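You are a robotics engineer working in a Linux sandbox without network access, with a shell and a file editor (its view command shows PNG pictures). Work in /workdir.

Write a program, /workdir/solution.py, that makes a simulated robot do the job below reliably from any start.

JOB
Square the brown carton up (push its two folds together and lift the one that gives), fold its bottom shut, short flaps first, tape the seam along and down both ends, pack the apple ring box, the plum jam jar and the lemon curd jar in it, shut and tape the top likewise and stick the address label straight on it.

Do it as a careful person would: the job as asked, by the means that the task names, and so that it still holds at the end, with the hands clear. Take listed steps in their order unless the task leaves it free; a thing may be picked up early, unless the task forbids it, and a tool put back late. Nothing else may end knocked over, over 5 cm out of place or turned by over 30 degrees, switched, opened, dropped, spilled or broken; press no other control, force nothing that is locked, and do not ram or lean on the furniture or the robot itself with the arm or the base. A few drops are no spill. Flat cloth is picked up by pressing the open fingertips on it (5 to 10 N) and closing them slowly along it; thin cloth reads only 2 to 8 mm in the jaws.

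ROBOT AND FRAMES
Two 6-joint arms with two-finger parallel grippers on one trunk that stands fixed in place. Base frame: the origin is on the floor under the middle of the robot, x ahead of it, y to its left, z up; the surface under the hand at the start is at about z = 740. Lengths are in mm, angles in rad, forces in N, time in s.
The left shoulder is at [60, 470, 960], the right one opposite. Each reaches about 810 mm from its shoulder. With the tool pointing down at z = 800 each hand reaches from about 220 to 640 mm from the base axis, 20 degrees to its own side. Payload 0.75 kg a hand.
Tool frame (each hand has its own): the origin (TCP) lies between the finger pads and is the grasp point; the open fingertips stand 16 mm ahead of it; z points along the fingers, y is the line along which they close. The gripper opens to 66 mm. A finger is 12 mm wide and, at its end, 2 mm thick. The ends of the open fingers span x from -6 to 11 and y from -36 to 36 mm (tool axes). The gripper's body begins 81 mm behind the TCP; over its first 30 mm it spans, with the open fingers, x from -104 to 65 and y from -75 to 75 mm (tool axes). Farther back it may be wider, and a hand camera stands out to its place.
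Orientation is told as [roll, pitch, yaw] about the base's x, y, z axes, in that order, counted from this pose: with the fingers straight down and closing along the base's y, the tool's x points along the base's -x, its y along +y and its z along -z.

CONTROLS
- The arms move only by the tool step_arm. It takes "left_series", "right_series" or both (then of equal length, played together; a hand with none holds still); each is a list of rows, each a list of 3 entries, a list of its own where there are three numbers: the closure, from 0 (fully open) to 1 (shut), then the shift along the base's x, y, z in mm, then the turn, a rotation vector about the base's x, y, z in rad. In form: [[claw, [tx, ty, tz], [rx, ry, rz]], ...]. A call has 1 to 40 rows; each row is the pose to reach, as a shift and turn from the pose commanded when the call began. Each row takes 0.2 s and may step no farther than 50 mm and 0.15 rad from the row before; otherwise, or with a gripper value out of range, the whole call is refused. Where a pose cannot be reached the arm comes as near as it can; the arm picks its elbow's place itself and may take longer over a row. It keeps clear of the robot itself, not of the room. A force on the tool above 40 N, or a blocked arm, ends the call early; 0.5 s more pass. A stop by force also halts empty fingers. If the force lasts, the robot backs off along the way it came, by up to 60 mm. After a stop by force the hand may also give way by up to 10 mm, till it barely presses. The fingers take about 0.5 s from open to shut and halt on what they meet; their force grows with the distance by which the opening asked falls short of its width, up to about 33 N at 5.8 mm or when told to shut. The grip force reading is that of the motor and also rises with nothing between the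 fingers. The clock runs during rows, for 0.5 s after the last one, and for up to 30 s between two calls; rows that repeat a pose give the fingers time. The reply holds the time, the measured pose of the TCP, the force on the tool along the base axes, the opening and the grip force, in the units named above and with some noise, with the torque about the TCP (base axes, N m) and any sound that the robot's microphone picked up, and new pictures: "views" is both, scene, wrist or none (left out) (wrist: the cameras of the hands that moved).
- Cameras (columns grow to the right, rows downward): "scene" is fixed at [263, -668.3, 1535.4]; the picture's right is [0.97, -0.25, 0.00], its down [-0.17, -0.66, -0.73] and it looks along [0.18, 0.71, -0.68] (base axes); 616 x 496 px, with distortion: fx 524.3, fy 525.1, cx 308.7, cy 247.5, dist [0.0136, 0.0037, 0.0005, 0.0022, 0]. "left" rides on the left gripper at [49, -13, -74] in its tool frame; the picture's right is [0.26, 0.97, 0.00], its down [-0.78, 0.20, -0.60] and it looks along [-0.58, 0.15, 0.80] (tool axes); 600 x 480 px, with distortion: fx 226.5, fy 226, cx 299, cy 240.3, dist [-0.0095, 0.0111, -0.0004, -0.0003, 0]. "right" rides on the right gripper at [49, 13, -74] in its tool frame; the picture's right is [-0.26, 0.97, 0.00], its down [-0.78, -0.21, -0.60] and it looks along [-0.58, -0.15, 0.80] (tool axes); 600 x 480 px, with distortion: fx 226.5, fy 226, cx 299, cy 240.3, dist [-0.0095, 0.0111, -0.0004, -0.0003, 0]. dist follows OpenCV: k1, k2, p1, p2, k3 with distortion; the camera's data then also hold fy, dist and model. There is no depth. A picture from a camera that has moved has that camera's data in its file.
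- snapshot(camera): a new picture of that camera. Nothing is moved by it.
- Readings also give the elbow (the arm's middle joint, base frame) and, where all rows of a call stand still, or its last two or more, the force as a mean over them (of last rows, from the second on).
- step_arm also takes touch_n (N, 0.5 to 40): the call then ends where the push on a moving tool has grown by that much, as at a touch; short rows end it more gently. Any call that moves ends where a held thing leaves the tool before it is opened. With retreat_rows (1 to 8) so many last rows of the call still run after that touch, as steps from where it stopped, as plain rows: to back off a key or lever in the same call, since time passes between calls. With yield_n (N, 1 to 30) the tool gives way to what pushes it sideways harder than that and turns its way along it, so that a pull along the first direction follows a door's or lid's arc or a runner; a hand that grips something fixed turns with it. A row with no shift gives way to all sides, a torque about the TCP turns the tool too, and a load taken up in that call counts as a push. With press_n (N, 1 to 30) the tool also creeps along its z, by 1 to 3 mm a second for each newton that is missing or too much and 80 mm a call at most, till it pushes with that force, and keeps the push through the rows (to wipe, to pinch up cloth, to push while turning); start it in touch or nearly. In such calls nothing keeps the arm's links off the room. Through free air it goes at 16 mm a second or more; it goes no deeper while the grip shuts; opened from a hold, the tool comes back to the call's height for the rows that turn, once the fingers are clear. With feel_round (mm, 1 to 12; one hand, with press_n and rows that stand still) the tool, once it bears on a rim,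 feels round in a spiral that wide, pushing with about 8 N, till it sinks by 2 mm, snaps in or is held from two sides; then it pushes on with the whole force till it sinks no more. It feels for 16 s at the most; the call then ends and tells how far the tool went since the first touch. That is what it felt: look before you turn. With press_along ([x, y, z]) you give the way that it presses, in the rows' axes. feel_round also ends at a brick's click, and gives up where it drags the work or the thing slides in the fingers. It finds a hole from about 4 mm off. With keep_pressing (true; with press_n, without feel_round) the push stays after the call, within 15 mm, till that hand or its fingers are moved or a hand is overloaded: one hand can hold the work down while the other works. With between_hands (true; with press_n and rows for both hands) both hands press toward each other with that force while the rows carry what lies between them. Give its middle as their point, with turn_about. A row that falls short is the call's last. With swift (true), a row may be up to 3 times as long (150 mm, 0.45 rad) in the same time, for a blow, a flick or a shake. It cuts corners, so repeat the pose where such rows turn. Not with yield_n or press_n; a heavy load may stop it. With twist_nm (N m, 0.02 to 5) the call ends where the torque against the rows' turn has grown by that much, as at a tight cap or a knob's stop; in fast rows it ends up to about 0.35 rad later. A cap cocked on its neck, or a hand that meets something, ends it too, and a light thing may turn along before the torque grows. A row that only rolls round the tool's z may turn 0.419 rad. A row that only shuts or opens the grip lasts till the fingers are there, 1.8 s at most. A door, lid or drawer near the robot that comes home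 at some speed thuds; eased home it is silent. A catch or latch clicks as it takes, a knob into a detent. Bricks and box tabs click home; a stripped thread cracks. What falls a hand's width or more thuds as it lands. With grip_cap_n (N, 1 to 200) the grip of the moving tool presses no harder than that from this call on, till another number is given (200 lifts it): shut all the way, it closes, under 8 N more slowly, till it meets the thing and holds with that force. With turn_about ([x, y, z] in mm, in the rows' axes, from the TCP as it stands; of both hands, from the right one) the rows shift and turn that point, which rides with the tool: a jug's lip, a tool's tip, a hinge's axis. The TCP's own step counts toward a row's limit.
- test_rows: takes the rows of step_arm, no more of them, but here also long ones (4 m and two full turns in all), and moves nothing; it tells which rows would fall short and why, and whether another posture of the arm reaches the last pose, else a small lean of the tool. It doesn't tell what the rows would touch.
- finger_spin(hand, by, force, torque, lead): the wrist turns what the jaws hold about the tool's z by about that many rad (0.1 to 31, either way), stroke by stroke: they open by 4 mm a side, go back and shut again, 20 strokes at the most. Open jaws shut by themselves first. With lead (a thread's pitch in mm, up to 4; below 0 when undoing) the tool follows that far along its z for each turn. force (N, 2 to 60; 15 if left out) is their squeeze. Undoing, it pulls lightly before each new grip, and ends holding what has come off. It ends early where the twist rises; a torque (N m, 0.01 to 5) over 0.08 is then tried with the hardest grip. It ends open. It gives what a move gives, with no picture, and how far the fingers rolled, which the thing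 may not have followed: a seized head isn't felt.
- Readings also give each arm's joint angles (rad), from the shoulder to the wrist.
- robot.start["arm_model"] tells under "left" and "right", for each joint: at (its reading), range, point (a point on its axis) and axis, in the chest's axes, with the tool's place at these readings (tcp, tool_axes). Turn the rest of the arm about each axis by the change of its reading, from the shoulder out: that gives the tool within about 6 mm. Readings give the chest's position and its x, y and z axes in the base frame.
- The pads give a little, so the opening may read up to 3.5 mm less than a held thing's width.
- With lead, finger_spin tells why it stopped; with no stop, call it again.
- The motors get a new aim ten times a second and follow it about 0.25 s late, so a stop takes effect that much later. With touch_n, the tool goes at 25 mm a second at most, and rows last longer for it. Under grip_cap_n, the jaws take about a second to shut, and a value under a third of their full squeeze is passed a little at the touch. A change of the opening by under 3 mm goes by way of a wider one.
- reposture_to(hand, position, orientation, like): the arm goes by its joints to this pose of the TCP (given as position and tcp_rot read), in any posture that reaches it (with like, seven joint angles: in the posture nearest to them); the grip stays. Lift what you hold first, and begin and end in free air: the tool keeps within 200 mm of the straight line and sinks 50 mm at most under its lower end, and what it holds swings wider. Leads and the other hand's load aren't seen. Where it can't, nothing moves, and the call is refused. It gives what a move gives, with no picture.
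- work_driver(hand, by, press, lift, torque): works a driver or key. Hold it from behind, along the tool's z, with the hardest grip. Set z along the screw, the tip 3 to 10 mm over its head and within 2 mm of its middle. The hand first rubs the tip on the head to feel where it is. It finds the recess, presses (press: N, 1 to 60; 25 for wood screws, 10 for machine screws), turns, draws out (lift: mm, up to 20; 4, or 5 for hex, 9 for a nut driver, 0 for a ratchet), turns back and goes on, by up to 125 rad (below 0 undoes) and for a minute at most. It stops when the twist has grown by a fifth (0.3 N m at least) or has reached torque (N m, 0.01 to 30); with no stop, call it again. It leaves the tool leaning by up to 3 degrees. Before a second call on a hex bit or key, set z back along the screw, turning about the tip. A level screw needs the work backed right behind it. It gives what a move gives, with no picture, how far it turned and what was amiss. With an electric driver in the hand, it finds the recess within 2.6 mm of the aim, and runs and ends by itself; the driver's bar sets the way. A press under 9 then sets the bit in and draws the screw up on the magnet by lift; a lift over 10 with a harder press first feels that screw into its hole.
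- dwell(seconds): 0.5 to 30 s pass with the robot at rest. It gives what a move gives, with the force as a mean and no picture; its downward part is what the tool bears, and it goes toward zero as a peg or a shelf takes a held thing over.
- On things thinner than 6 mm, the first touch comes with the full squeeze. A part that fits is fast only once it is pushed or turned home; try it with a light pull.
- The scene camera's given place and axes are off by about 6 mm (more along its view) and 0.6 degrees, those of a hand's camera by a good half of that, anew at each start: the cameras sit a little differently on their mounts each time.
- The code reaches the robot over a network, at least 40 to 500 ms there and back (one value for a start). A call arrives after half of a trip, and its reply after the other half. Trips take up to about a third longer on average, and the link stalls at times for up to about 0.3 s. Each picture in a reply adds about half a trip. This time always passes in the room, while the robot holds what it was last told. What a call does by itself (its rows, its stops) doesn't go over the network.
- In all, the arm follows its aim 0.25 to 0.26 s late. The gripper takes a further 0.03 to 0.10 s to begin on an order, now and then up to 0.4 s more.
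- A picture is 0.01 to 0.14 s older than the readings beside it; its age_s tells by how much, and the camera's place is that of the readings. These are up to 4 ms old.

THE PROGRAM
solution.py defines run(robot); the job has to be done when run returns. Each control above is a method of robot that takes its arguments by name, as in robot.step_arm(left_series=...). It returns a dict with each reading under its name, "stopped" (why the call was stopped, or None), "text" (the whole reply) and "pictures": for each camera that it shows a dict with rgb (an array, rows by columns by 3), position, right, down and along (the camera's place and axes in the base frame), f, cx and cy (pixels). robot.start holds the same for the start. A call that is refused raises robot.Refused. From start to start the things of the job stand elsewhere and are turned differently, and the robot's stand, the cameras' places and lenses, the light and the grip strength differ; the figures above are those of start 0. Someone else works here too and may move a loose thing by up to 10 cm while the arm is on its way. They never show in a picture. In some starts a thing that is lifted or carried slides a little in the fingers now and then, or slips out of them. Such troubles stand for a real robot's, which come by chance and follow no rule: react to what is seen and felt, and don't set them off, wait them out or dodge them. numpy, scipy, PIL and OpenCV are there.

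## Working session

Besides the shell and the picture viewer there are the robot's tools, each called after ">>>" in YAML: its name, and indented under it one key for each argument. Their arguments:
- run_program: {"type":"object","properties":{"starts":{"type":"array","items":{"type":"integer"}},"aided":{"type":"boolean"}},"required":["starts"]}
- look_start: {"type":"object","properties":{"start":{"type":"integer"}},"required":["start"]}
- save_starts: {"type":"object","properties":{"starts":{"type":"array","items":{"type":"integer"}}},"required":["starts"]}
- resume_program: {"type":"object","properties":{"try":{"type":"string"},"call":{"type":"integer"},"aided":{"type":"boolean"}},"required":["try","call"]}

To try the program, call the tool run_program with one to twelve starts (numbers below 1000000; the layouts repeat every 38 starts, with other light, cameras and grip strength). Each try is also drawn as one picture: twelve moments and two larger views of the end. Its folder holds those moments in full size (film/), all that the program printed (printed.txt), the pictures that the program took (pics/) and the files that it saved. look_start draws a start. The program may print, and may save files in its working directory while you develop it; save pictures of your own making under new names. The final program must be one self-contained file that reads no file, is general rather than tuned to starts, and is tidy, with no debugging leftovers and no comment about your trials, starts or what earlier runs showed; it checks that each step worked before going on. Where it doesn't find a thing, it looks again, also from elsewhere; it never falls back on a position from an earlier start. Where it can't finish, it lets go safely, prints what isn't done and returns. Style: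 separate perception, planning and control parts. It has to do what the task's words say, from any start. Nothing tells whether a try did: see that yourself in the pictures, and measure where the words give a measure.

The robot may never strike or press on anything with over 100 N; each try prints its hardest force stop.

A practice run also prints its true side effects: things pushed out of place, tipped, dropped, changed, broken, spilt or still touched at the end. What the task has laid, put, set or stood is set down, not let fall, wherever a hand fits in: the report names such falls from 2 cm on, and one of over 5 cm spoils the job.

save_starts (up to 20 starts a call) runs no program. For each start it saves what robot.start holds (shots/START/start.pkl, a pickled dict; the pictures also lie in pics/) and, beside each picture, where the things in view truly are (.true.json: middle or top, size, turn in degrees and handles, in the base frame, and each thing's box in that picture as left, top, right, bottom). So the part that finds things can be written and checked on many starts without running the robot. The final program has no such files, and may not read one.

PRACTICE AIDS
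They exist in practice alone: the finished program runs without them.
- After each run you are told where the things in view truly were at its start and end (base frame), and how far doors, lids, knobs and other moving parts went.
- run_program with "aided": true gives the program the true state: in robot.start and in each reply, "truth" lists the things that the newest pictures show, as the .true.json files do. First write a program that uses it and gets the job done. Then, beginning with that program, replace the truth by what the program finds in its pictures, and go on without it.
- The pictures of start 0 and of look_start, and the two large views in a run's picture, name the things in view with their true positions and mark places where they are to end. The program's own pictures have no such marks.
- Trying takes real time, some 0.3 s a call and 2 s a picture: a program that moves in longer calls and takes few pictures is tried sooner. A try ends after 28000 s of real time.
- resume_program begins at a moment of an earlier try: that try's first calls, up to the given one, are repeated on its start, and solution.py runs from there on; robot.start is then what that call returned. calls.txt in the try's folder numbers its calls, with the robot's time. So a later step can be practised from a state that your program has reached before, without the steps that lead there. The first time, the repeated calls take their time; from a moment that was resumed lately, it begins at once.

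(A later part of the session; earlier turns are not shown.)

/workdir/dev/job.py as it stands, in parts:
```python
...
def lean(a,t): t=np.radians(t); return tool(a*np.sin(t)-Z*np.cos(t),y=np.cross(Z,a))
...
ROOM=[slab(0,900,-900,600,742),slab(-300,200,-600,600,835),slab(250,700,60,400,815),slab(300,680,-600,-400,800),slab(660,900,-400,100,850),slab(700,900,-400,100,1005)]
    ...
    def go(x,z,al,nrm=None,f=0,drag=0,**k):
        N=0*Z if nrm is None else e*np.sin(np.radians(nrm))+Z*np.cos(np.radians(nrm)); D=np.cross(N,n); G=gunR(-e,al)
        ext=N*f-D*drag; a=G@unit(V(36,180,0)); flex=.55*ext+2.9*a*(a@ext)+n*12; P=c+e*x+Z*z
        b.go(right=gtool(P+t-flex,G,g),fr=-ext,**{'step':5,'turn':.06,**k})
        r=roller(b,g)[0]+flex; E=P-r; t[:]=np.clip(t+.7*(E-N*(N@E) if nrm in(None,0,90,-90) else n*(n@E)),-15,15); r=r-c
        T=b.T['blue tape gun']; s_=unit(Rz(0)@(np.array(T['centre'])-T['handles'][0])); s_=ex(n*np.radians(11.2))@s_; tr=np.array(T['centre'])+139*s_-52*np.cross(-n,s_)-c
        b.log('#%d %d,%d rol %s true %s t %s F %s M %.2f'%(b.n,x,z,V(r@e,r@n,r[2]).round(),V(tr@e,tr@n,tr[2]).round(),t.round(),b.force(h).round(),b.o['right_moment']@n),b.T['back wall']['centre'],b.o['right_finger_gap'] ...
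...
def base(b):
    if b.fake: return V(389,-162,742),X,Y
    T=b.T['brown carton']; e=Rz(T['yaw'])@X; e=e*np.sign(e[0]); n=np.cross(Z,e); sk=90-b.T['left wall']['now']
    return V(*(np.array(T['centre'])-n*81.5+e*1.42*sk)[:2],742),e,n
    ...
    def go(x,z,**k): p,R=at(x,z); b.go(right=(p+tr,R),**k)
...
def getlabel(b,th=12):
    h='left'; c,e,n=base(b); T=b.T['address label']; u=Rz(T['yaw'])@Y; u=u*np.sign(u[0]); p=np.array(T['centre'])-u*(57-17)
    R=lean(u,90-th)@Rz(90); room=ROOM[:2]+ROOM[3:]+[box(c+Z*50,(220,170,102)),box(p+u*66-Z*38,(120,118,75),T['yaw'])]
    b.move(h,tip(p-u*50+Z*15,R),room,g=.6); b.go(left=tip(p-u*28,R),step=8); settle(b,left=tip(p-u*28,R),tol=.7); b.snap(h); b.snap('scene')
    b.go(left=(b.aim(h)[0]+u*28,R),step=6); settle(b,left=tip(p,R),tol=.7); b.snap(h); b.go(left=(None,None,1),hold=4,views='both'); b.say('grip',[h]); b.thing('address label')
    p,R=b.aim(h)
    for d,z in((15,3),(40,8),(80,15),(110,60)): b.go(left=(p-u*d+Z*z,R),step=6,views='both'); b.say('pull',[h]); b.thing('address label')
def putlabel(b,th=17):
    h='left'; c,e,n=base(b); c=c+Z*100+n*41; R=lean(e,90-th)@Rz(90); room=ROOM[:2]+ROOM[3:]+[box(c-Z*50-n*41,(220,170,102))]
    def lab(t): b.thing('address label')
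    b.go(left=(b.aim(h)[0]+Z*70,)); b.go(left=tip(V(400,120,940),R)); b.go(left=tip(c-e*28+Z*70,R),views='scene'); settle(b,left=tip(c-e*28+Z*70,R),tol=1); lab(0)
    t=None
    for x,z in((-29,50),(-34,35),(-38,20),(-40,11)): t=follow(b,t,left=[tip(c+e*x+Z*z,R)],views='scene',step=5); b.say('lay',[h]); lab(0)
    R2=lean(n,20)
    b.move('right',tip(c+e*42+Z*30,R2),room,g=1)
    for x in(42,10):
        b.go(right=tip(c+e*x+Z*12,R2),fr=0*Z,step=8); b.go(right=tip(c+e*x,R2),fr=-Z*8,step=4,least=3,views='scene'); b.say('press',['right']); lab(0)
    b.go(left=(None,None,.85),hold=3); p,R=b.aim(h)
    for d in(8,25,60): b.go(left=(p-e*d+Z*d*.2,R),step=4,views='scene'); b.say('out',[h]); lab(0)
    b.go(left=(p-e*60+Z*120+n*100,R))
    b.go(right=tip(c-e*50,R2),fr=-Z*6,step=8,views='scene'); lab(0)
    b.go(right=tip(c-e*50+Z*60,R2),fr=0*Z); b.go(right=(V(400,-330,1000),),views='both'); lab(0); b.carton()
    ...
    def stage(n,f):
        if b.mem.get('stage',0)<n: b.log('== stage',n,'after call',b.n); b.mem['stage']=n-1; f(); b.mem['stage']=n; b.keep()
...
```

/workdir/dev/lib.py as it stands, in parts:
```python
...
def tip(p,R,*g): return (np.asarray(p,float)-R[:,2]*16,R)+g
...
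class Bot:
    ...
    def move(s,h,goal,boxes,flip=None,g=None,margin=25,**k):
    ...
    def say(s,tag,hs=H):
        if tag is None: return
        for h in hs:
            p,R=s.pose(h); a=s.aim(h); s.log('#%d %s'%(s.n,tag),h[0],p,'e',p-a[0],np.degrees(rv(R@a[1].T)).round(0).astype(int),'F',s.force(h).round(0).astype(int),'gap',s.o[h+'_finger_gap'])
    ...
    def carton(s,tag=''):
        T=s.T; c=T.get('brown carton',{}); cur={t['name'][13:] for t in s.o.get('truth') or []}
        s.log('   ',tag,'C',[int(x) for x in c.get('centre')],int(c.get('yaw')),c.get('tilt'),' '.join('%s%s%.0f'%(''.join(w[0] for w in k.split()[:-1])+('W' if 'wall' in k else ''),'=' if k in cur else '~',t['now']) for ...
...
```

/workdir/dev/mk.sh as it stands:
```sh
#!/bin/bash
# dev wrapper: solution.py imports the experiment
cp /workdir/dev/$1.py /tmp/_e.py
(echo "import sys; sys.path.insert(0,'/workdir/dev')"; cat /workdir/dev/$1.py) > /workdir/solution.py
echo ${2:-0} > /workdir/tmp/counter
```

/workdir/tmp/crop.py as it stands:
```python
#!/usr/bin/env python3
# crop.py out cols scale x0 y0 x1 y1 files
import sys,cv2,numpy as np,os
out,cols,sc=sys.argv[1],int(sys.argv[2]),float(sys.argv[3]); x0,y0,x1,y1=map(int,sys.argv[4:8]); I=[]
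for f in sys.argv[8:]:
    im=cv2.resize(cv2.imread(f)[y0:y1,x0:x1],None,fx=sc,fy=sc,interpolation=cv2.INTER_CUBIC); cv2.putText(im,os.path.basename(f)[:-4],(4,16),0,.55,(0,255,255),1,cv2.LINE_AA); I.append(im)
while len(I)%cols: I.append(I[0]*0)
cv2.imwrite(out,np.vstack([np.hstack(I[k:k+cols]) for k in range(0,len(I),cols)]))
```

```bash
cd /workdir; python3 - <<'E'
s=open('dev/job.py').read()
s=s.replace("b.go(left=tip(V(400,120,940),R)); b.go(left=tip(c-e*28+Z*70,R),views='scene')","b.move(h,tip(V(400,120,960),R),room,flip=False); b.go(left=tip(c-e*28+Z*70,R),views='scene')")
open('dev/job.py','w').write(s)
E
cd dev; python3 job.py 21 2>&1 | tail -12; cd ..; dev/mk.sh job
```

```text
    stage(23,lambda:putlabel(b))
                    ~~~~~~~~^^^
  File "/workdir/dev/job.py", line 196, in putlabel
    b.go(left=(b.aim(h)[0]+Z*70,)); b.move(h,tip(V(400,120,960),R),room,flip=False); b.go(left=tip(c-e*28+Z*70,R),views='scene'); settle(b,left=tip(c-e*28+Z*70,R),tol=1); lab(0)
                                                                                     ~~~~^^^^^^^^^^^^^^^^^^^^^^^^^^^^^^^^^^^^^^^
  File "/workdir/dev/lib.py", line 76, in go
    Rw={h:s.rows(h,w,step,turn) for h,w in W.items()}
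          ~~~~~~^^^^^^^^^^^^^^^
  File "/workdir/dev/lib.py", line 66, in rows
    if not ok(q1): raise RuntimeError('unreach %s %s %s'%(h,p+d*(i+1)/n,q1))
                   ^^^^^^^^^^^^^^^^^^^^^^^^^^^^^^^^^^^^^^^^^^^^^^^^^^^^^^^^^
RuntimeError: unreach left [ 345.7 -121.   916.7] [ 1.4  1.2  0.4 -1.3  1.4 -0. ]
```

>>> resume_program:
  try: "051_start0"
  call: 314
  aided: true

```text
start 0: the program crashed; ended at 755 s after 3 calls; force stops 0; side effects: pc label is still touched; picture: runs/053_start0/film.png
truly, at the start (base frame, mm): brown carton middle [465.0, -14.0, 744.0], turned -89.0 degrees; apple ring box middle [408.0, 199.0, 771.0], turned 111.0 degrees; brown carton inside top [422.0, -15.0, 825.0], turned -89.0 degrees; plum jam jar middle [296.0, 109.0, 775.0], turned 28.0 degrees; lemon curd jar middle [309.0, 197.0, 775.0], turned 20.0 degrees; address label middle [569.0, 248.0, 815.0], turned -124.0 degrees; brown carton left bottom flap middle [379.0, 9.0, 750.0], turned to 0.0 degrees (shut 90.0, open 0.0); brown carton front bottom flap middle [376.0, -16.0, 744.0], turned to 0.0 degrees (shut 90.0, open 0.0); brown carton back bottom flap middle [379.0, -176.0, 753.0], turned to 0.0 degrees (shut 90.0, open 0.0); brown carton left wall middle [464.0, 11.0, 750.0], turned to 2.0 degrees (shut 90.0, open 0.0); brown carton right bottom flap middle [383.0, -201.0, 747.0], turned to -0.0 degrees (shut 90.0, open 0.0); brown carton back wall middle [467.0, -174.0, 753.0], turned to 178.0 degrees (shut 90.0, open 0.0); brown carton right wall middle [468.0, -199.0, 747.0], turned to 2.0 degrees (shut 90.0, open 0.0); brown carton left top flap middle [549.0, 13.0, 750.0], turned to 0.0 degrees (shut 90.0, open 0.0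); brown carton front top flap middle [553.0, -12.0, 744.0], turned to 0.0 degrees (shut 90.0, open 0.0); brown carton back top flap middle [556.0, -172.0, 753.0], turned to 0.0 degrees (shut 90.0, open 0.0)
truly, at the end (base frame, mm): brown carton middle [389.0, -80.0, 792.0], turned -1.0 degrees; address label middle [422.0, 224.0, 815.0], turned -125.0 degrees; blue tape gun middle [490.0, -476.0, 769.0], turned 18.0 degrees; label feeder middle [590.0, 233.0, 777.0], turned -124.0 degrees; brown carton back wall middle [388.0, -243.0, 792.0], turned to 91.1 degrees (shut 90.0, open 0.0); brown carton back top flap middle [389.0, -203.0, 840.0], turned to 90.1 degrees (shut 90.0, open 0.0); brown carton back bottom flap middle [389.0, -203.0, 744.0], turned to 90.0 degrees (shut 90.0, open 0.0); brown carton right top flap middle [454.0, -164.0, 836.0], turned to 90.0 degrees (shut 90.0, open 0.0); brown carton right wall middle [495.0, -164.0, 792.0], turned to 88.9 degrees (shut 90.0, open 0.0); brown carton front top flap middle [388.0, -120.0, 840.0], turned to 90.3 degrees (shut 90.0, open 0.0); brown carton left top flap middle [322.0, -159.0, 836.0], turned to 90.0 degrees (shut 90.0, open 0.0); brown carton left wall middle [281.0, -159.0, 792.0], turned to 88.9 degrees (shut 90.0, open 0.0)
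truly, parts that move: brown carton left bottom flap turns from 90 (shut) to 0 (open) degrees: 0 at the start, 0 to 0 on the way, 0 at the end; brown carton front bottom flap turns from 90 (shut) to 0 (open) degrees: 0 at the start, 0 to 0 on the way, 0 at the end; brown carton back bottom flap turns from 90 (shut) to 0 (open) degrees: 0 at the start, 0 to 90 on the way, 90 at the end; brown carton left wall turns from 90 (shut) to 0 (open) degrees: 2 at the start, 2 to 88.9 on the way, 88.9 at the end; brown carton right bottom flap turns from 90 (shut) to 0 (open) degrees: -0 at the start, -0 to -0 on the way, -0 at the end; brown carton back wall turns from 90 (shut) to 0 (open) degrees: 178 at the start, 91.1 to 178 on the way, 91.1 at the end; brown carton right wall turns from 90 (shut) to 0 (open) degrees: 2 at the start, 2 to 88.9 on the way, 88.9 at the end; brown carton left top flap turns from 90 (shut) to 0 (open) degrees: 0 at the start, 0 to 90 on the way, 90 at the end
Traceback (most recent call last):
  File "solution.py", line 238, in run
    stage(23,lambda:putlabel(b))
    ~~~~~^^^^^^^^^^^^^^^^^^^^^^^
  File "solution.py", line 214, in stage
    if b.mem.get('stage',0)<n: b.log('== stage',n,'after call',b.n); b.mem['stage']=n-1; f(); b.mem['stage']=n; b.keep()
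                                                                                         ~^^
  File "solution.py", line 238, in <lambda>
    stage(23,lambda:putlabel(b))
                    ~~~~~~~~^^^
  File "solution.py", line 197, in putlabel
    b.go(left=(b.aim(h)[0]+Z*70,)); b.move(h,tip(V(400,120,960),R),room,flip=False); b.go(left=tip(c-e*28+Z*70,R),views='scene'); settle(b,left=tip(c-e*28+Z*70,R),tol=1); lab(0)
                                    ~~~~~~^^^^^^^^^^^^^^^^^^^^^^^^^^^^^^^^^^^^^^^^^
  File "/workdir/dev/lib.py", line 130, in move
    s.go(**{h:run+[A]},step=36,turn=.12); run=[]; s.jump(h,B)
                                                  ~~~~~~^^^^^
  File "/workdir/dev/lib.py", line 139, in jump
    o=s.r.reposture_to(hand=h,position=[float(x) for x in c[0]],orientation=[float(x) for x in Rot.from_matrix(c[1]@R0).as_euler('xyz')],like=[float(x) for x in np.insert(q,2,0)])
Refused: it found no way there; nothing moved
```

```bash
cd /workdir; R=$(tmp/L); cat $R/log.txt | cut -c1-170; ls $R/pics/*scene.png; python3 tmp/crop.py tmp/a.png 4 1.8 300 130 520 330 $R/pics/*scene.png
```

```text
state from 052_start0/state.pkl 314 0.0
== stage 23 after call 314
   route left 1 [ 68.  19. 113. -92.  62.  39.] clr [103.]
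/workdir/runs/053_start0/pics/376_scene.png
```

View /workdir/tmp/a.png

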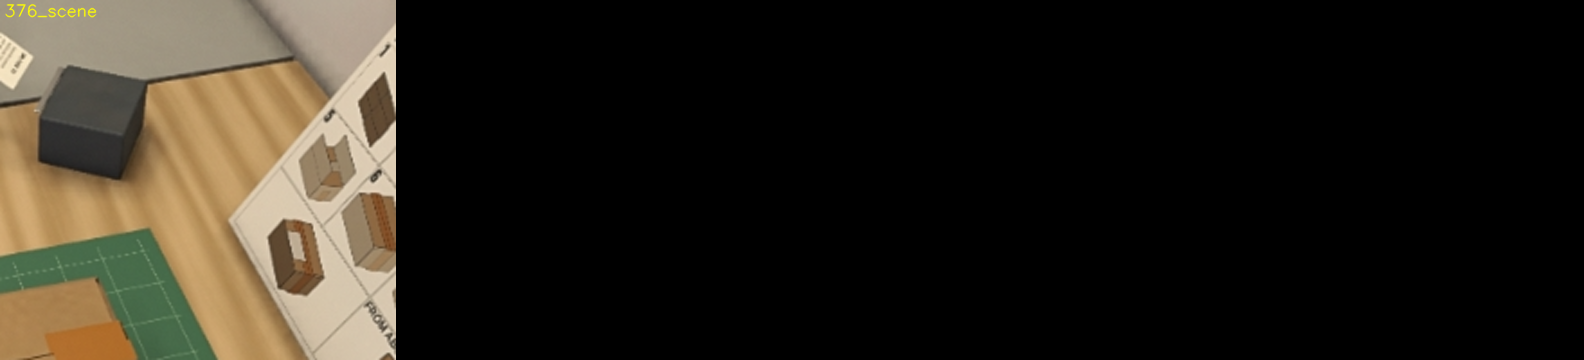

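```bash
cd /workdir; python3 - <<'E'
s=open('dev/job.py').read()
s=s.replace("b.move(h,tip(V(400,120,960),R),room,flip=False); b.go(left=tip(c-e*28+Z*70,R),views='scene')","b.go(left=tip(V(400,120,960),R)); b.go(left=tip(c-e*28+Z*70,R),views='scene')")
s=s.replace("""def putlabel(b,th=17):
    h='left'; c,e,n=base(b); c=c+Z*100+n*41; R=lean(e,90-th)@Rz(90); room=ROOM[:2]+ROOM[3:]+[box(c-Z*50-n*41,(220,170,102))]
""","""def nudge(b):
    c,e,n=base(b); R=lean(n,50); room=ROOM[:2]+ROOM[3:]+[box(c+Z*50,(220,170,102))]
    b.move('right',tip(c-n*110+Z*45,R),room,g=0); b.go(right=tip(c-n*33+Z*40,R),fr=n*5,step=8,views='scene'); b.carton('nudged'); b.say('n',['right'])
    b.go(right=tip(c-n*80+Z*60,R),fr=0*n); b.go(right=tip(c-n*80+Z*170,R),views='scene'); b.carton('nudged')
def putlabel(b,th=17):
    h='left'; c,e,n=base(b)
    if b.fake: c=c+Y*45
    room=ROOM[:2]+ROOM[3:]+[box(c+Z*50,(220,170,102))]; c=c+Z*100+n*41; e=Rz(-8)@e; R=lean(e,90-th)@Rz(90)
""")
s=s.replace("    stage(23,","    stage(22.5,lambda:nudge(b))\n    stage(23,").replace("b.move(h,tip(p-u*50+Z*15,R),room,g=.6)","b.move(h,tip(p-u*50+Z*15,R),room,g=.6,flip=True)")
open('dev/job.py','w').write(s)
E
cd dev; python3 job.py 21 2>&1 | tail -12; cd ..; dev/mk.sh job
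```

```text
   route-low platform left 22 17
   route-low platform left 22 12
   route-low platform left 22 9
   route right 1 [ 40.  32.  80.  18.  57. -58.] clr [27.]
   route-low platform left 22 9
   route-low platform left 22 1
   route-low platform left 22 -16
   route-low platform left 22 -28
   route-low platform left 22 -3
     address label [569.0, 248.0, 815.0] -124.0 0 [76.0, 114.0, 0.0] None
     C [465, -14, 744] -89 0 lW=2 rW=2
```

>>> resume_program:
  try: "051_start0"
  call: 314
  aided: true

```text
start 0: the program ran to its end; ended at 810 s after 25 calls; force stops 0; side effects: none; picture: runs/054_start0/film.png
truly, at the start (base frame, mm): brown carton middle [465.0, -14.0, 744.0], turned -89.0 degrees; apple ring box middle [408.0, 199.0, 771.0], turned 111.0 degrees; brown carton inside top [422.0, -15.0, 825.0], turned -89.0 degrees; plum jam jar middle [296.0, 109.0, 775.0], turned 28.0 degrees; lemon curd jar middle [309.0, 197.0, 775.0], turned 20.0 degrees; address label middle [569.0, 248.0, 815.0], turned -124.0 degrees; brown carton left bottom flap middle [379.0, 9.0, 750.0], turned to 0.0 degrees (shut 90.0, open 0.0); brown carton front bottom flap middle [376.0, -16.0, 744.0], turned to 0.0 degrees (shut 90.0, open 0.0); brown carton back bottom flap middle [379.0, -176.0, 753.0], turned to 0.0 degrees (shut 90.0, open 0.0); brown carton left wall middle [464.0, 11.0, 750.0], turned to 2.0 degrees (shut 90.0, open 0.0); brown carton right bottom flap middle [383.0, -201.0, 747.0], turned to -0.0 degrees (shut 90.0, open 0.0); brown carton back wall middle [467.0, -174.0, 753.0], turned to 178.0 degrees (shut 90.0, open 0.0); brown carton right wall middle [468.0, -199.0, 747.0], turned to 2.0 degrees (shut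 90.0, open 0.0); brown carton left top flap middle [549.0, 13.0, 750.0], turned to 0.0 degrees (shut 90.0, open 0.0); brown carton front top flap middle [553.0, -12.0, 744.0], turned to 0.0 degrees (shut 90.0, open 0.0); brown carton back top flap middle [556.0, -172.0, 753.0], turned to 0.0 degrees (shut 90.0, open 0.0)
truly, at the end (base frame, mm): address label middle [340.0, -59.0, 842.0], turned -94.0 degrees; brown carton front top flap middle [337.0, -58.0, 840.0], turned to 90.2 degrees (shut 90.0, open 0.0); brown carton left top flap middle [275.0, -103.0, 836.0], turned to 89.9 degrees (shut 90.0, open 0.0); brown carton back top flap middle [345.0, -140.0, 840.0], turned to 89.9 degrees (shut 90.0, open 0.0); brown carton left wall middle [234.0, -106.0, 792.0], turned to 88.9 degrees (shut 90.0, open 0.0); brown carton back wall middle [347.0, -181.0, 792.0], turned to 91.1 degrees (shut 90.0, open 0.0); brown carton right wall middle [448.0, -93.0, 792.0], turned to 88.9 degrees (shut 90.0, open 0.0); blue tape gun middle [490.0, -476.0, 769.0], turned 18.0 degrees; label feeder middle [590.0, 233.0, 777.0], turned -124.0 degrees
truly, parts that move: brown carton left bottom flap turns from 90 (shut) to 0 (open) degrees: 0 at the start, 0 to 0 on the way, 0 at the end; brown carton front bottom flap turns from 90 (shut) to 0 (open) degrees: 0 at the start, 0 to 0 on the way, 0 at the end; brown carton back bottom flap turns from 90 (shut) to 0 (open) degrees: 0 at the start, 0 to 90 on the way, 90 at the end; brown carton left wall turns from 90 (shut) to 0 (open) degrees: 2 at the start, 2 to 88.9 on the way, 88.9 at the end; brown carton right bottom flap turns from 90 (shut) to 0 (open) degrees: -0 at the start, -0 to -0 on the way, -0 at the end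; brown carton back wall turns from 90 (shut) to 0 (open) degrees: 178 at the start, 91.1 to 178 on the way, 91.1 at the end; brown carton right wall turns from 90 (shut) to 0 (open) degrees: 2 at the start, 2 to 88.9 on the way, 88.9 at the end; brown carton left top flap turns from 90 (shut) to 0 (open) degrees: 0 at the start, 0 to 90 on the way, 89.9 at the end
```

```bash
cd /workdir; R=$(tmp/L); cat $R/log.txt | cut -c1-170; python3 tmp/crop.py tmp/a.png 4 1.8 200 150 420 350 $(ls $R/pics/*scene.png | tail -12)
```

```text
state from 053_start0/state.pkl 314 0.0
== stage 22.5 after call 314
   route right 3 [   6.   29.  125.   75.   52. -146.] clr [5.]
    nudged C [386, -21, 792] 0 90 bb=90 bt=90 fb~90 ft=90 lb~90 lt=90 lW=89 rb~90 rt=90 rW=89
#316 n r [ 385.  -200.2  794.9] e [-3.3  6.5  2.6] [0 0 0] F [-3 -4  4] gap 66.0
    nudged C [386, -21, 792] 0 90 bb=90 bt=90 fb~90 ft=90 lb~90 lt=90 lW=89 rb~90 rt=90 rW=89
== stage 23 after call 318
     address label [395.0, -64.0, 889.0] -98.0 33 [76.0, 114.0, 0.0] None
#323 lay l [344.5 -55.2 899.5] e [0.8 0.1 2.8] [0 0 0] F [0 1 2] gap 0.1
     address label [395.0, -63.0, 872.0] -98.0 33 [76.0, 114.0, 0.0] None
#324 lay l [339.3 -54.5 882.7] e [1.1 0.2 3.2] [0 0 0] F [ 1 -1  2] gap 0.1
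     address label [393.0, -63.0, 863.0] -98.0 24 [76.0, 114.0, 0.0] None
#325 lay l [334.9 -53.3 865.7] e [1.2 1.  2.1] [0 0 0] F [0 1 1] gap 0.1
     address label [391.0, -62.0, 854.0] -98.0 13 [76.0, 114.0, 0.0] None
#326 lay l [333.4 -53.  858.1] e [1.7 1.6 2.7] [0 0 0] F [-2  7  2] gap 0.1
     address label [390.0, -62.0, 850.0] -98.0 6 [76.0, 114.0, 0.0] None
   route right 1 [ 41.  33.  77.  18.  58. -57.] clr [27.]
#329 press r [426.7 -71.3 860.6] e [-2.4  1.6  3.5] [0 0 0] F [-5 -5 15] gap 0.1
     address label [391.0, -62.0, 850.0] -98.0 9 [76.0, 114.0, 0.0] None
#331 press r [397.1 -69.3 861.4] e [-0.4 -1.   4.3] [0 0 0] F [-3 -5 16] gap 0.1
     address label [389.0, -63.0, 849.0] -98.0 6 [76.0, 114.0, 0.0] None
#333 out l [327.9 -52.5 858.4] e [4.2 0.9 1.5] [0 0 1] F [ 2 -6 -2] gap 9.9
     address label [389.0, -62.0, 847.0] -98.0 5 [76.0, 114.0, 0.0] None
#334 out l [307.7 -50.4 859.7] e [ 0.8  0.7 -0.7] [0 0 0] F [ 1 -6 -4] gap 9.9
     address label [389.0, -62.0, 844.0] -98.0 5 [76.0, 114.0, 0.0] None
   txt #335 left hand out of reach, approached as far as the arm can: row 8 (row 8: the arm would meet the robot's body; short by 4.0 mm and 0.0 rad)
#335 out l [288.4 -43.1 864.6] e [16.2  3.1 -2.8] [0 0 1] F [ 3 -8 -4] gap 9.9
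     address label [389.0, -62.0, 844.0] -98.0 5 [76.0, 114.0, 0.0] None
     address label [341.0, -59.0, 843.0] -95.0 5 [76.0, 114.0, 0.0] None
     address label [340.0, -59.0, 842.0] -94.0 0 [76.0, 114.0, 0.0] None
     C [386, -21, 792] 0 90 bb~90 bt=90 fb~90 ft=90 lb~90 lt=90 lW=89 rb~90 rt~90 rW=89
```

View /workdir/tmp/a.png

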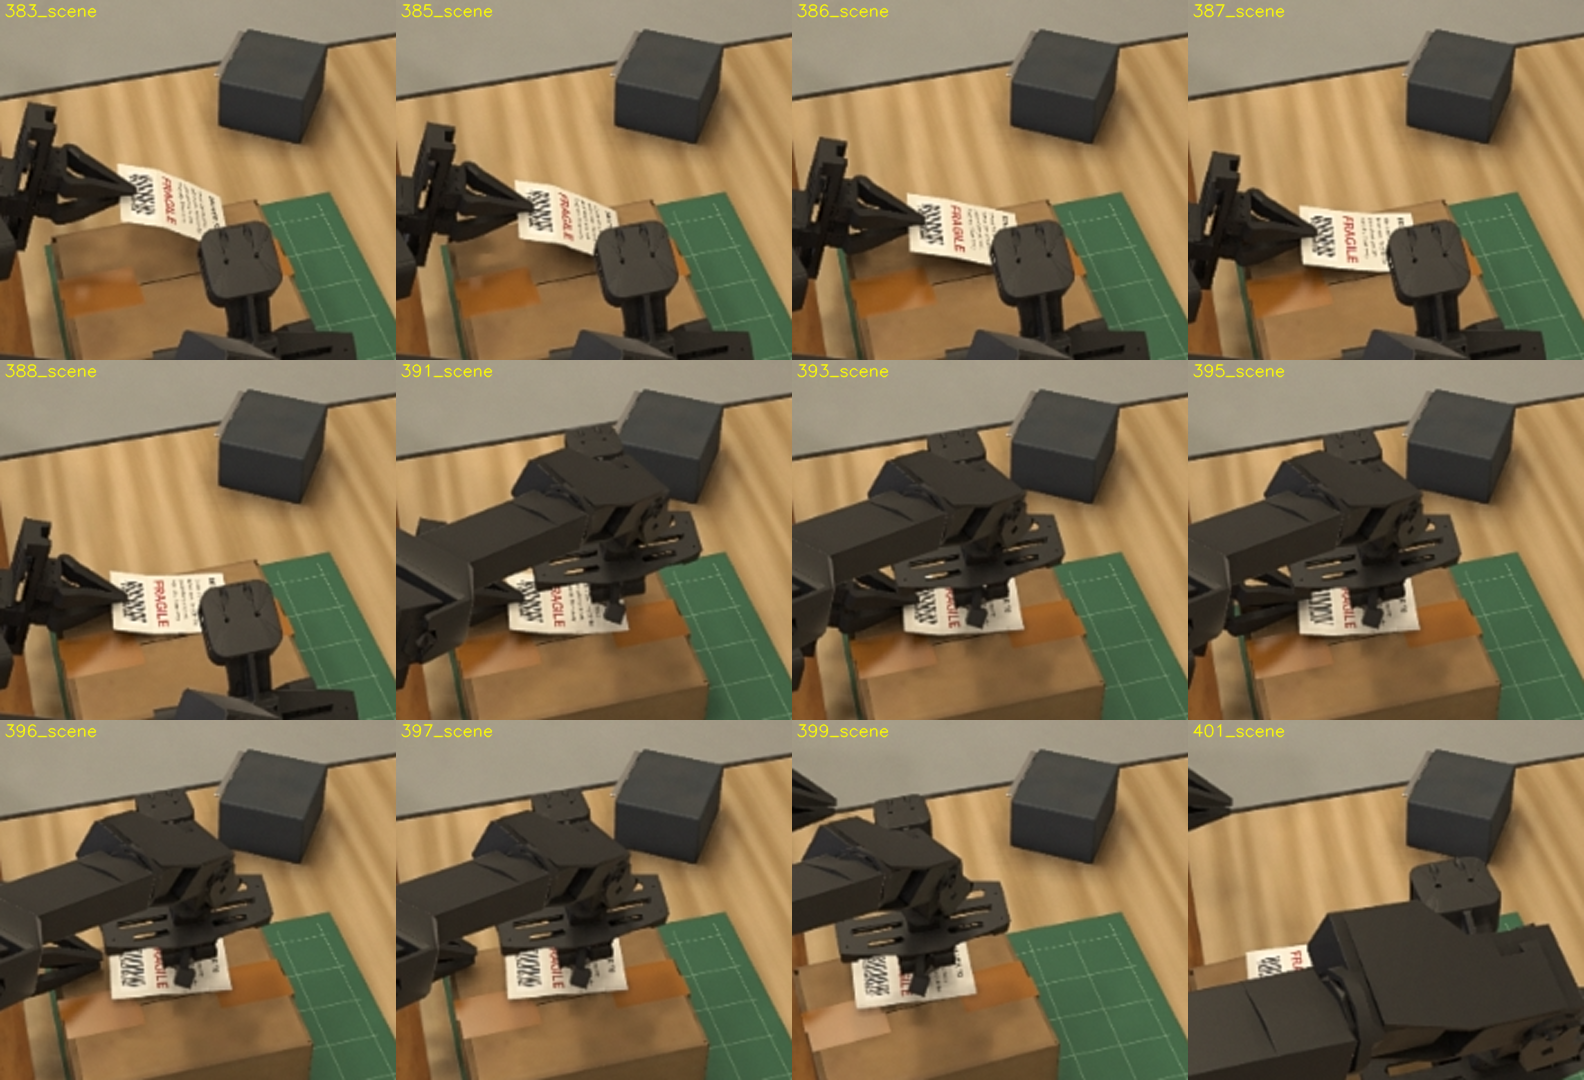

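```bash
cd /workdir; ls runs/054_start0/film runs/05[0-4]_start0/pics | head -60; mkdir -p data/lab; cp runs/054_start0/pics/* data/lab/; python3 tmp/crop.py tmp/a.png 2 4 210 220 410 360 runs/054_start0/pics/38[02]_scene.png runs/054_start0/pics/37[68]_scene.png
```

```text
runs/050_start0/pics:
190_right.json
190_right.png
193_right.json
193_right.png
197_scene.json
197_scene.png
199_scene.json
199_scene.png
201_right.json
201_right.png
202_right.json
202_right.png
202_scene.json
202_scene.png
203_right.json
203_right.png
203_scene.json
203_scene.png
207_left.json
207_left.png
210_left.json
210_left.png
214_left.json
214_left.png
214_scene.json
214_scene.png
220_right.json
220_right.png
223_right.json
223_right.png
227_scene.json
227_scene.png
229_scene.json
229_scene.png
231_right.json
231_right.png
232_right.json
232_right.png
232_scene.json
232_scene.png
233_right.json
233_right.png
233_scene.json
233_scene.png
238_left.json
238_left.png
241_left.json
241_left.png
245_left.json
245_left.png
245_scene.json
245_scene.png
251_right.json
251_right.png
254_right.json
254_right.png
259_scene.json
259_scene.png
261_scene.json
```

View /workdir/runs/054_start0/film.png

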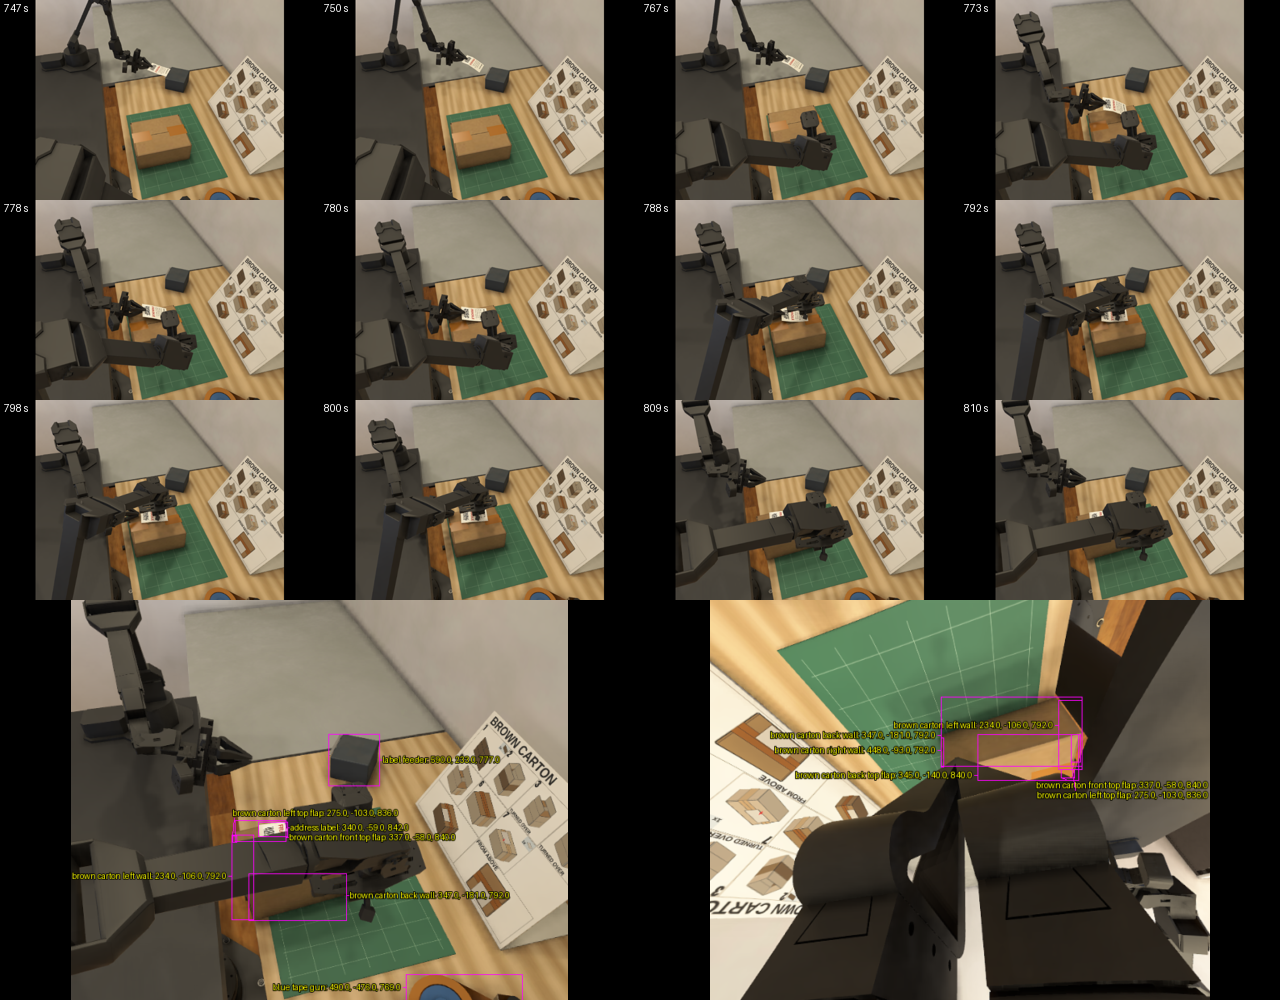

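```bash
cd /workdir; ls runs/054_start0/film runs/054_start0/pics | tr '\n' ' '; ls runs/050_start0/pics/*scene.png | tail -22 | xargs -n1 basename | tr '\n' ' '; python3 tmp/crop.py tmp/a.png 3 2.4 210 220 430 400 runs/054_start0/pics/376_scene.png $(ls runs/050_start0/pics/*scene.png | tail -8)
```

```text
runs/054_start0/film: 00_747s.png 01_750s.png 02_767s.png 03_773s.png 04_778s.png 05_780s.png 06_788s.png 07_792s.png 08_798s.png 09_800s.png 10_809s.png 11_810s.png  runs/054_start0/pics: 376_left.json 376_left.png 376_scene.json 376_scene.png 378_scene.json 378_scene.png 380_scene.json 380_scene.png 383_scene.json 383_scene.png 385_scene.json 385_scene.png 386_scene.json 386_scene.png 387_scene.json 387_scene.png 388_scene.json 388_scene.png 391_scene.json 391_scene.png 393_scene.json 393_scene.png 395_scene.json 395_scene.png 396_scene.json 396_scene.png 397_scene.json 397_scene.png 399_scene.json 399_scene.png 401_right.json 401_right.png 401_scene.json 401_scene.png 227_scene.png 229_scene.png 232_scene.png 233_scene.png 245_scene.png 259_scene.png 261_scene.png 264_scene.png 265_scene.png 278_scene.png 287_scene.png 297_scene.png 304_scene.png 317_scene.png 320_scene.png 325_scene.png 328_scene.png 330_scene.png 331_scene.png 337_scene.png 342_scene.png 344_scene.png 
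```

View /workdir/tmp/a.png

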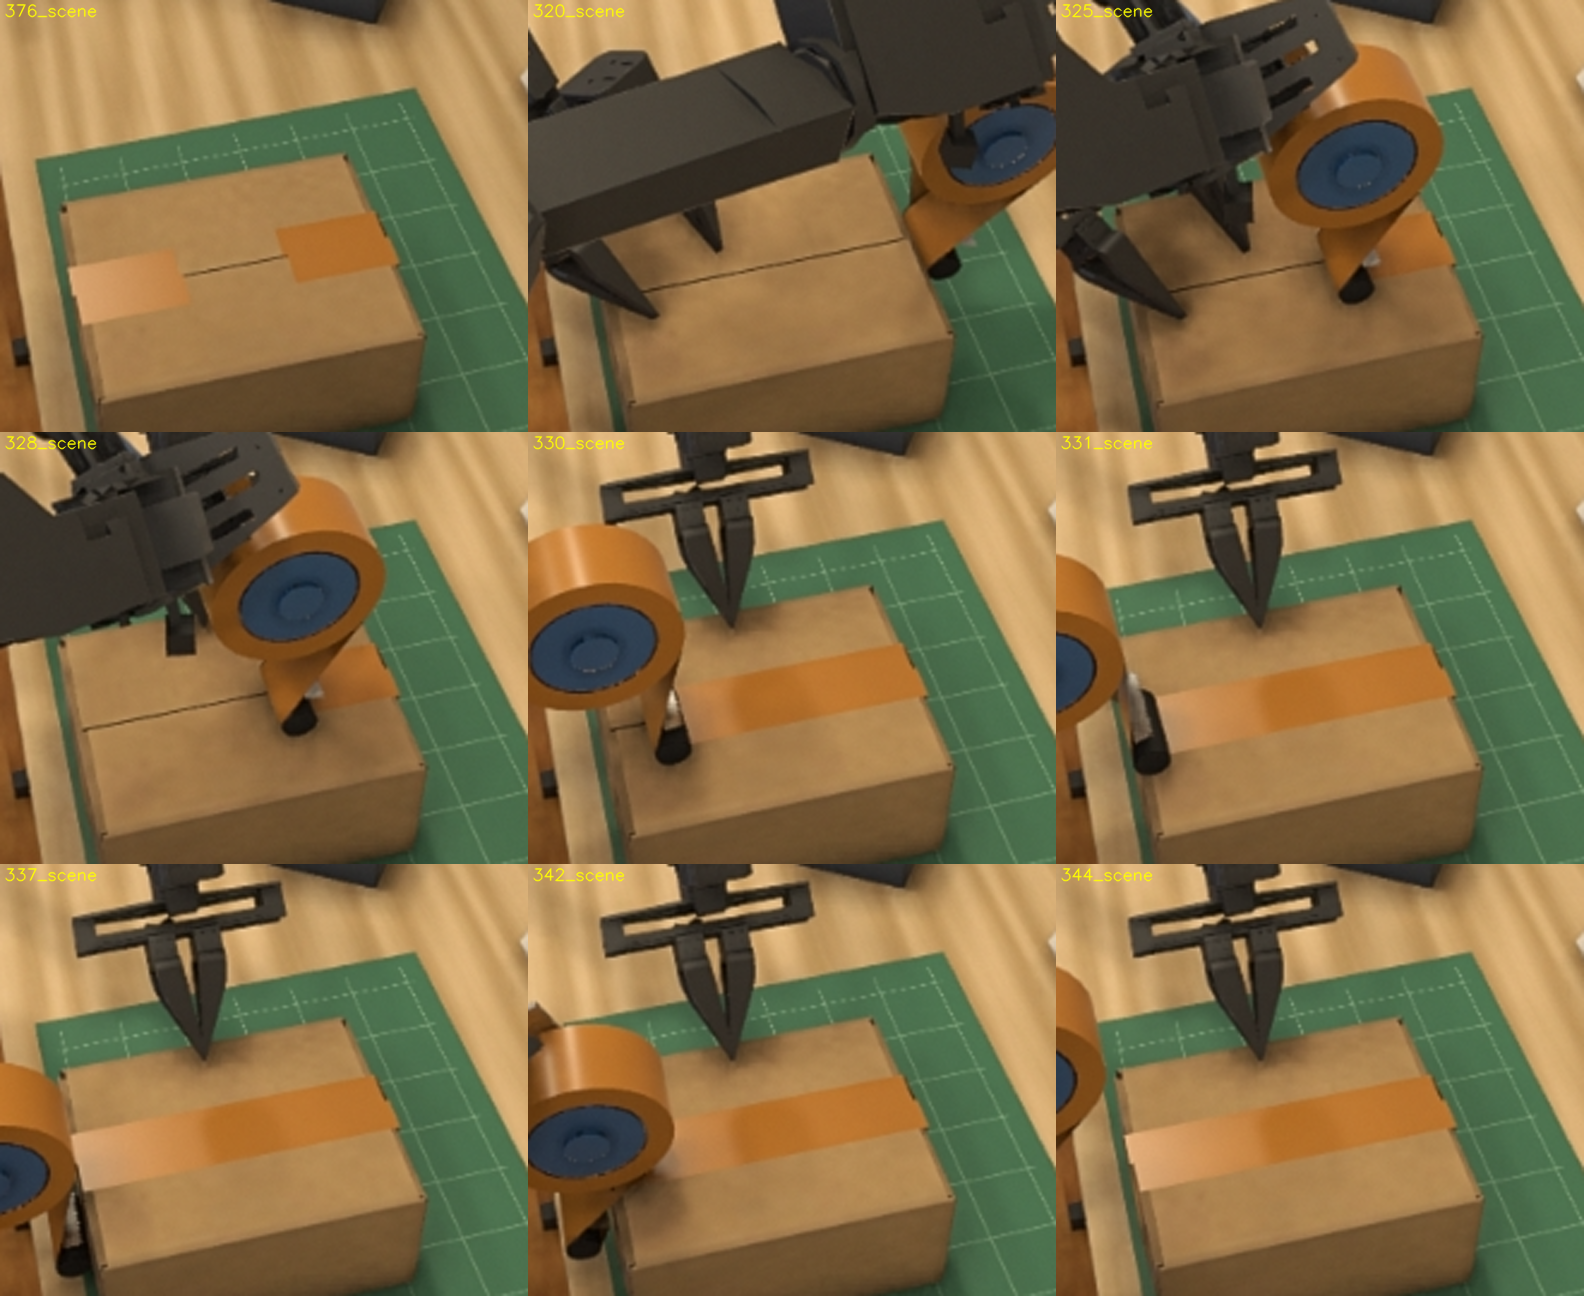

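```bash
cd /workdir; ls runs/051_start0/film runs/051_start0/pics | tr '\n' ' '; python3 tmp/crop.py tmp/a.png 4 1.8 210 220 430 400 $(ls runs/051_start0/pics/*scene.png | head -4) $(ls runs/051_start0/film/*.png | head -8); head -30 runs/051_start0/log.txt | cut -c1-150
```

```text
runs/051_start0/film: 00_350s.png 01_390s.png 02_435s.png 03_459s.png 04_511s.png 05_568s.png 06_640s.png 07_714s.png 08_741s.png 09_742s.png 10_747s.png 11_751s.png  runs/051_start0/pics: 356_right.json 356_right.png 357_right.json 357_right.png 359_right.json 359_right.png 365_left.json 365_left.png 366_scene.json 366_scene.png 368_left.json 368_left.png 369_left.json 369_left.png 369_scene.json 369_scene.png 370_left.json 370_left.png 370_scene.json 370_scene.png 371_left.json 371_left.png 371_scene.json 371_scene.png 372_left.json 372_left.png 372_scene.json 372_scene.png 373_left.json 373_left.png 373_scene.json 373_scene.png state from 050_start0/state.pkl 291 1.0
== stage 21 after call 292
   route right 3 [-17.   6. 136.  93.  25.  59.] clr [59.]
     blue tape gun [491.0, -475.0, 790.0] 17.0 6 [307.0, 125.0, 58.0] [[407.0, -519.0, 799.0]]
#298 down L [376. -38. 913.] [ 1. -2. -1.] R [ 463. -504.  752.] [-2. -0.  1.] th 88.9 [389.0, -80.0, 792.0] -1.0 90
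     blue tape gun [490.0, -477.0, 769.0] 18.0 0 [307.0, 125.0, 58.0] [[407.0, -522.0, 770.0]]
     blue tape gun [490.0, -477.0, 769.0] 18.0 0 [307.0, 125.0, 58.0] [[407.0, -522.0, 769.0]]
== stage 22 after call 300
   route left 3 [ 12.  35. 135. -23. -69. -86.] clr [29.]
   jump 1.5s [-0.1  0.4 -0.4  0.4  0.  -0.1] None
#310 grip l [523.7 278.2 821.7] e [1.4 0.5 4.9] [ 0 -1  0] F [-10   5   9] gap 0.1
     address label [569.0, 247.0, 818.0] -124.0 0 [76.0, 114.0, 0.0] None
#311 pull l [510.1 284.8 823. ] e [ 0.2 -1.3  3.3] [0 0 0] F [ 2 -1 -2] gap 0.0
     address label [555.0, 254.0, 819.0] -124.0 0 [76.0, 114.0, 0.0] None
#312 pull l [488.9 299.2 826.2] e [-0.3 -0.8  1.5] [0 0 0] F [ 3 -1 -5] gap 0.0
     address label [534.0, 268.0, 821.0] -124.0 5 [76.0, 114.0, 0.0] None
#313 pull l [455.9 321.1 833. ] e [-0.1 -1.3  1.3] [0 0 0] F [ 3 -1 -5] gap 0.0
     address label [501.0, 290.0, 824.0] -124.0 10 [76.0, 114.0, 0.0] None
#314 pull l [430.2 338.7 877.9] e [-0.9 -0.5  1.1] [0 0 0] F [ 2  0 -5] gap 0.0
     address label [471.0, 309.0, 856.0] -125.0 27 [76.0, 114.0, 0.0] None
```

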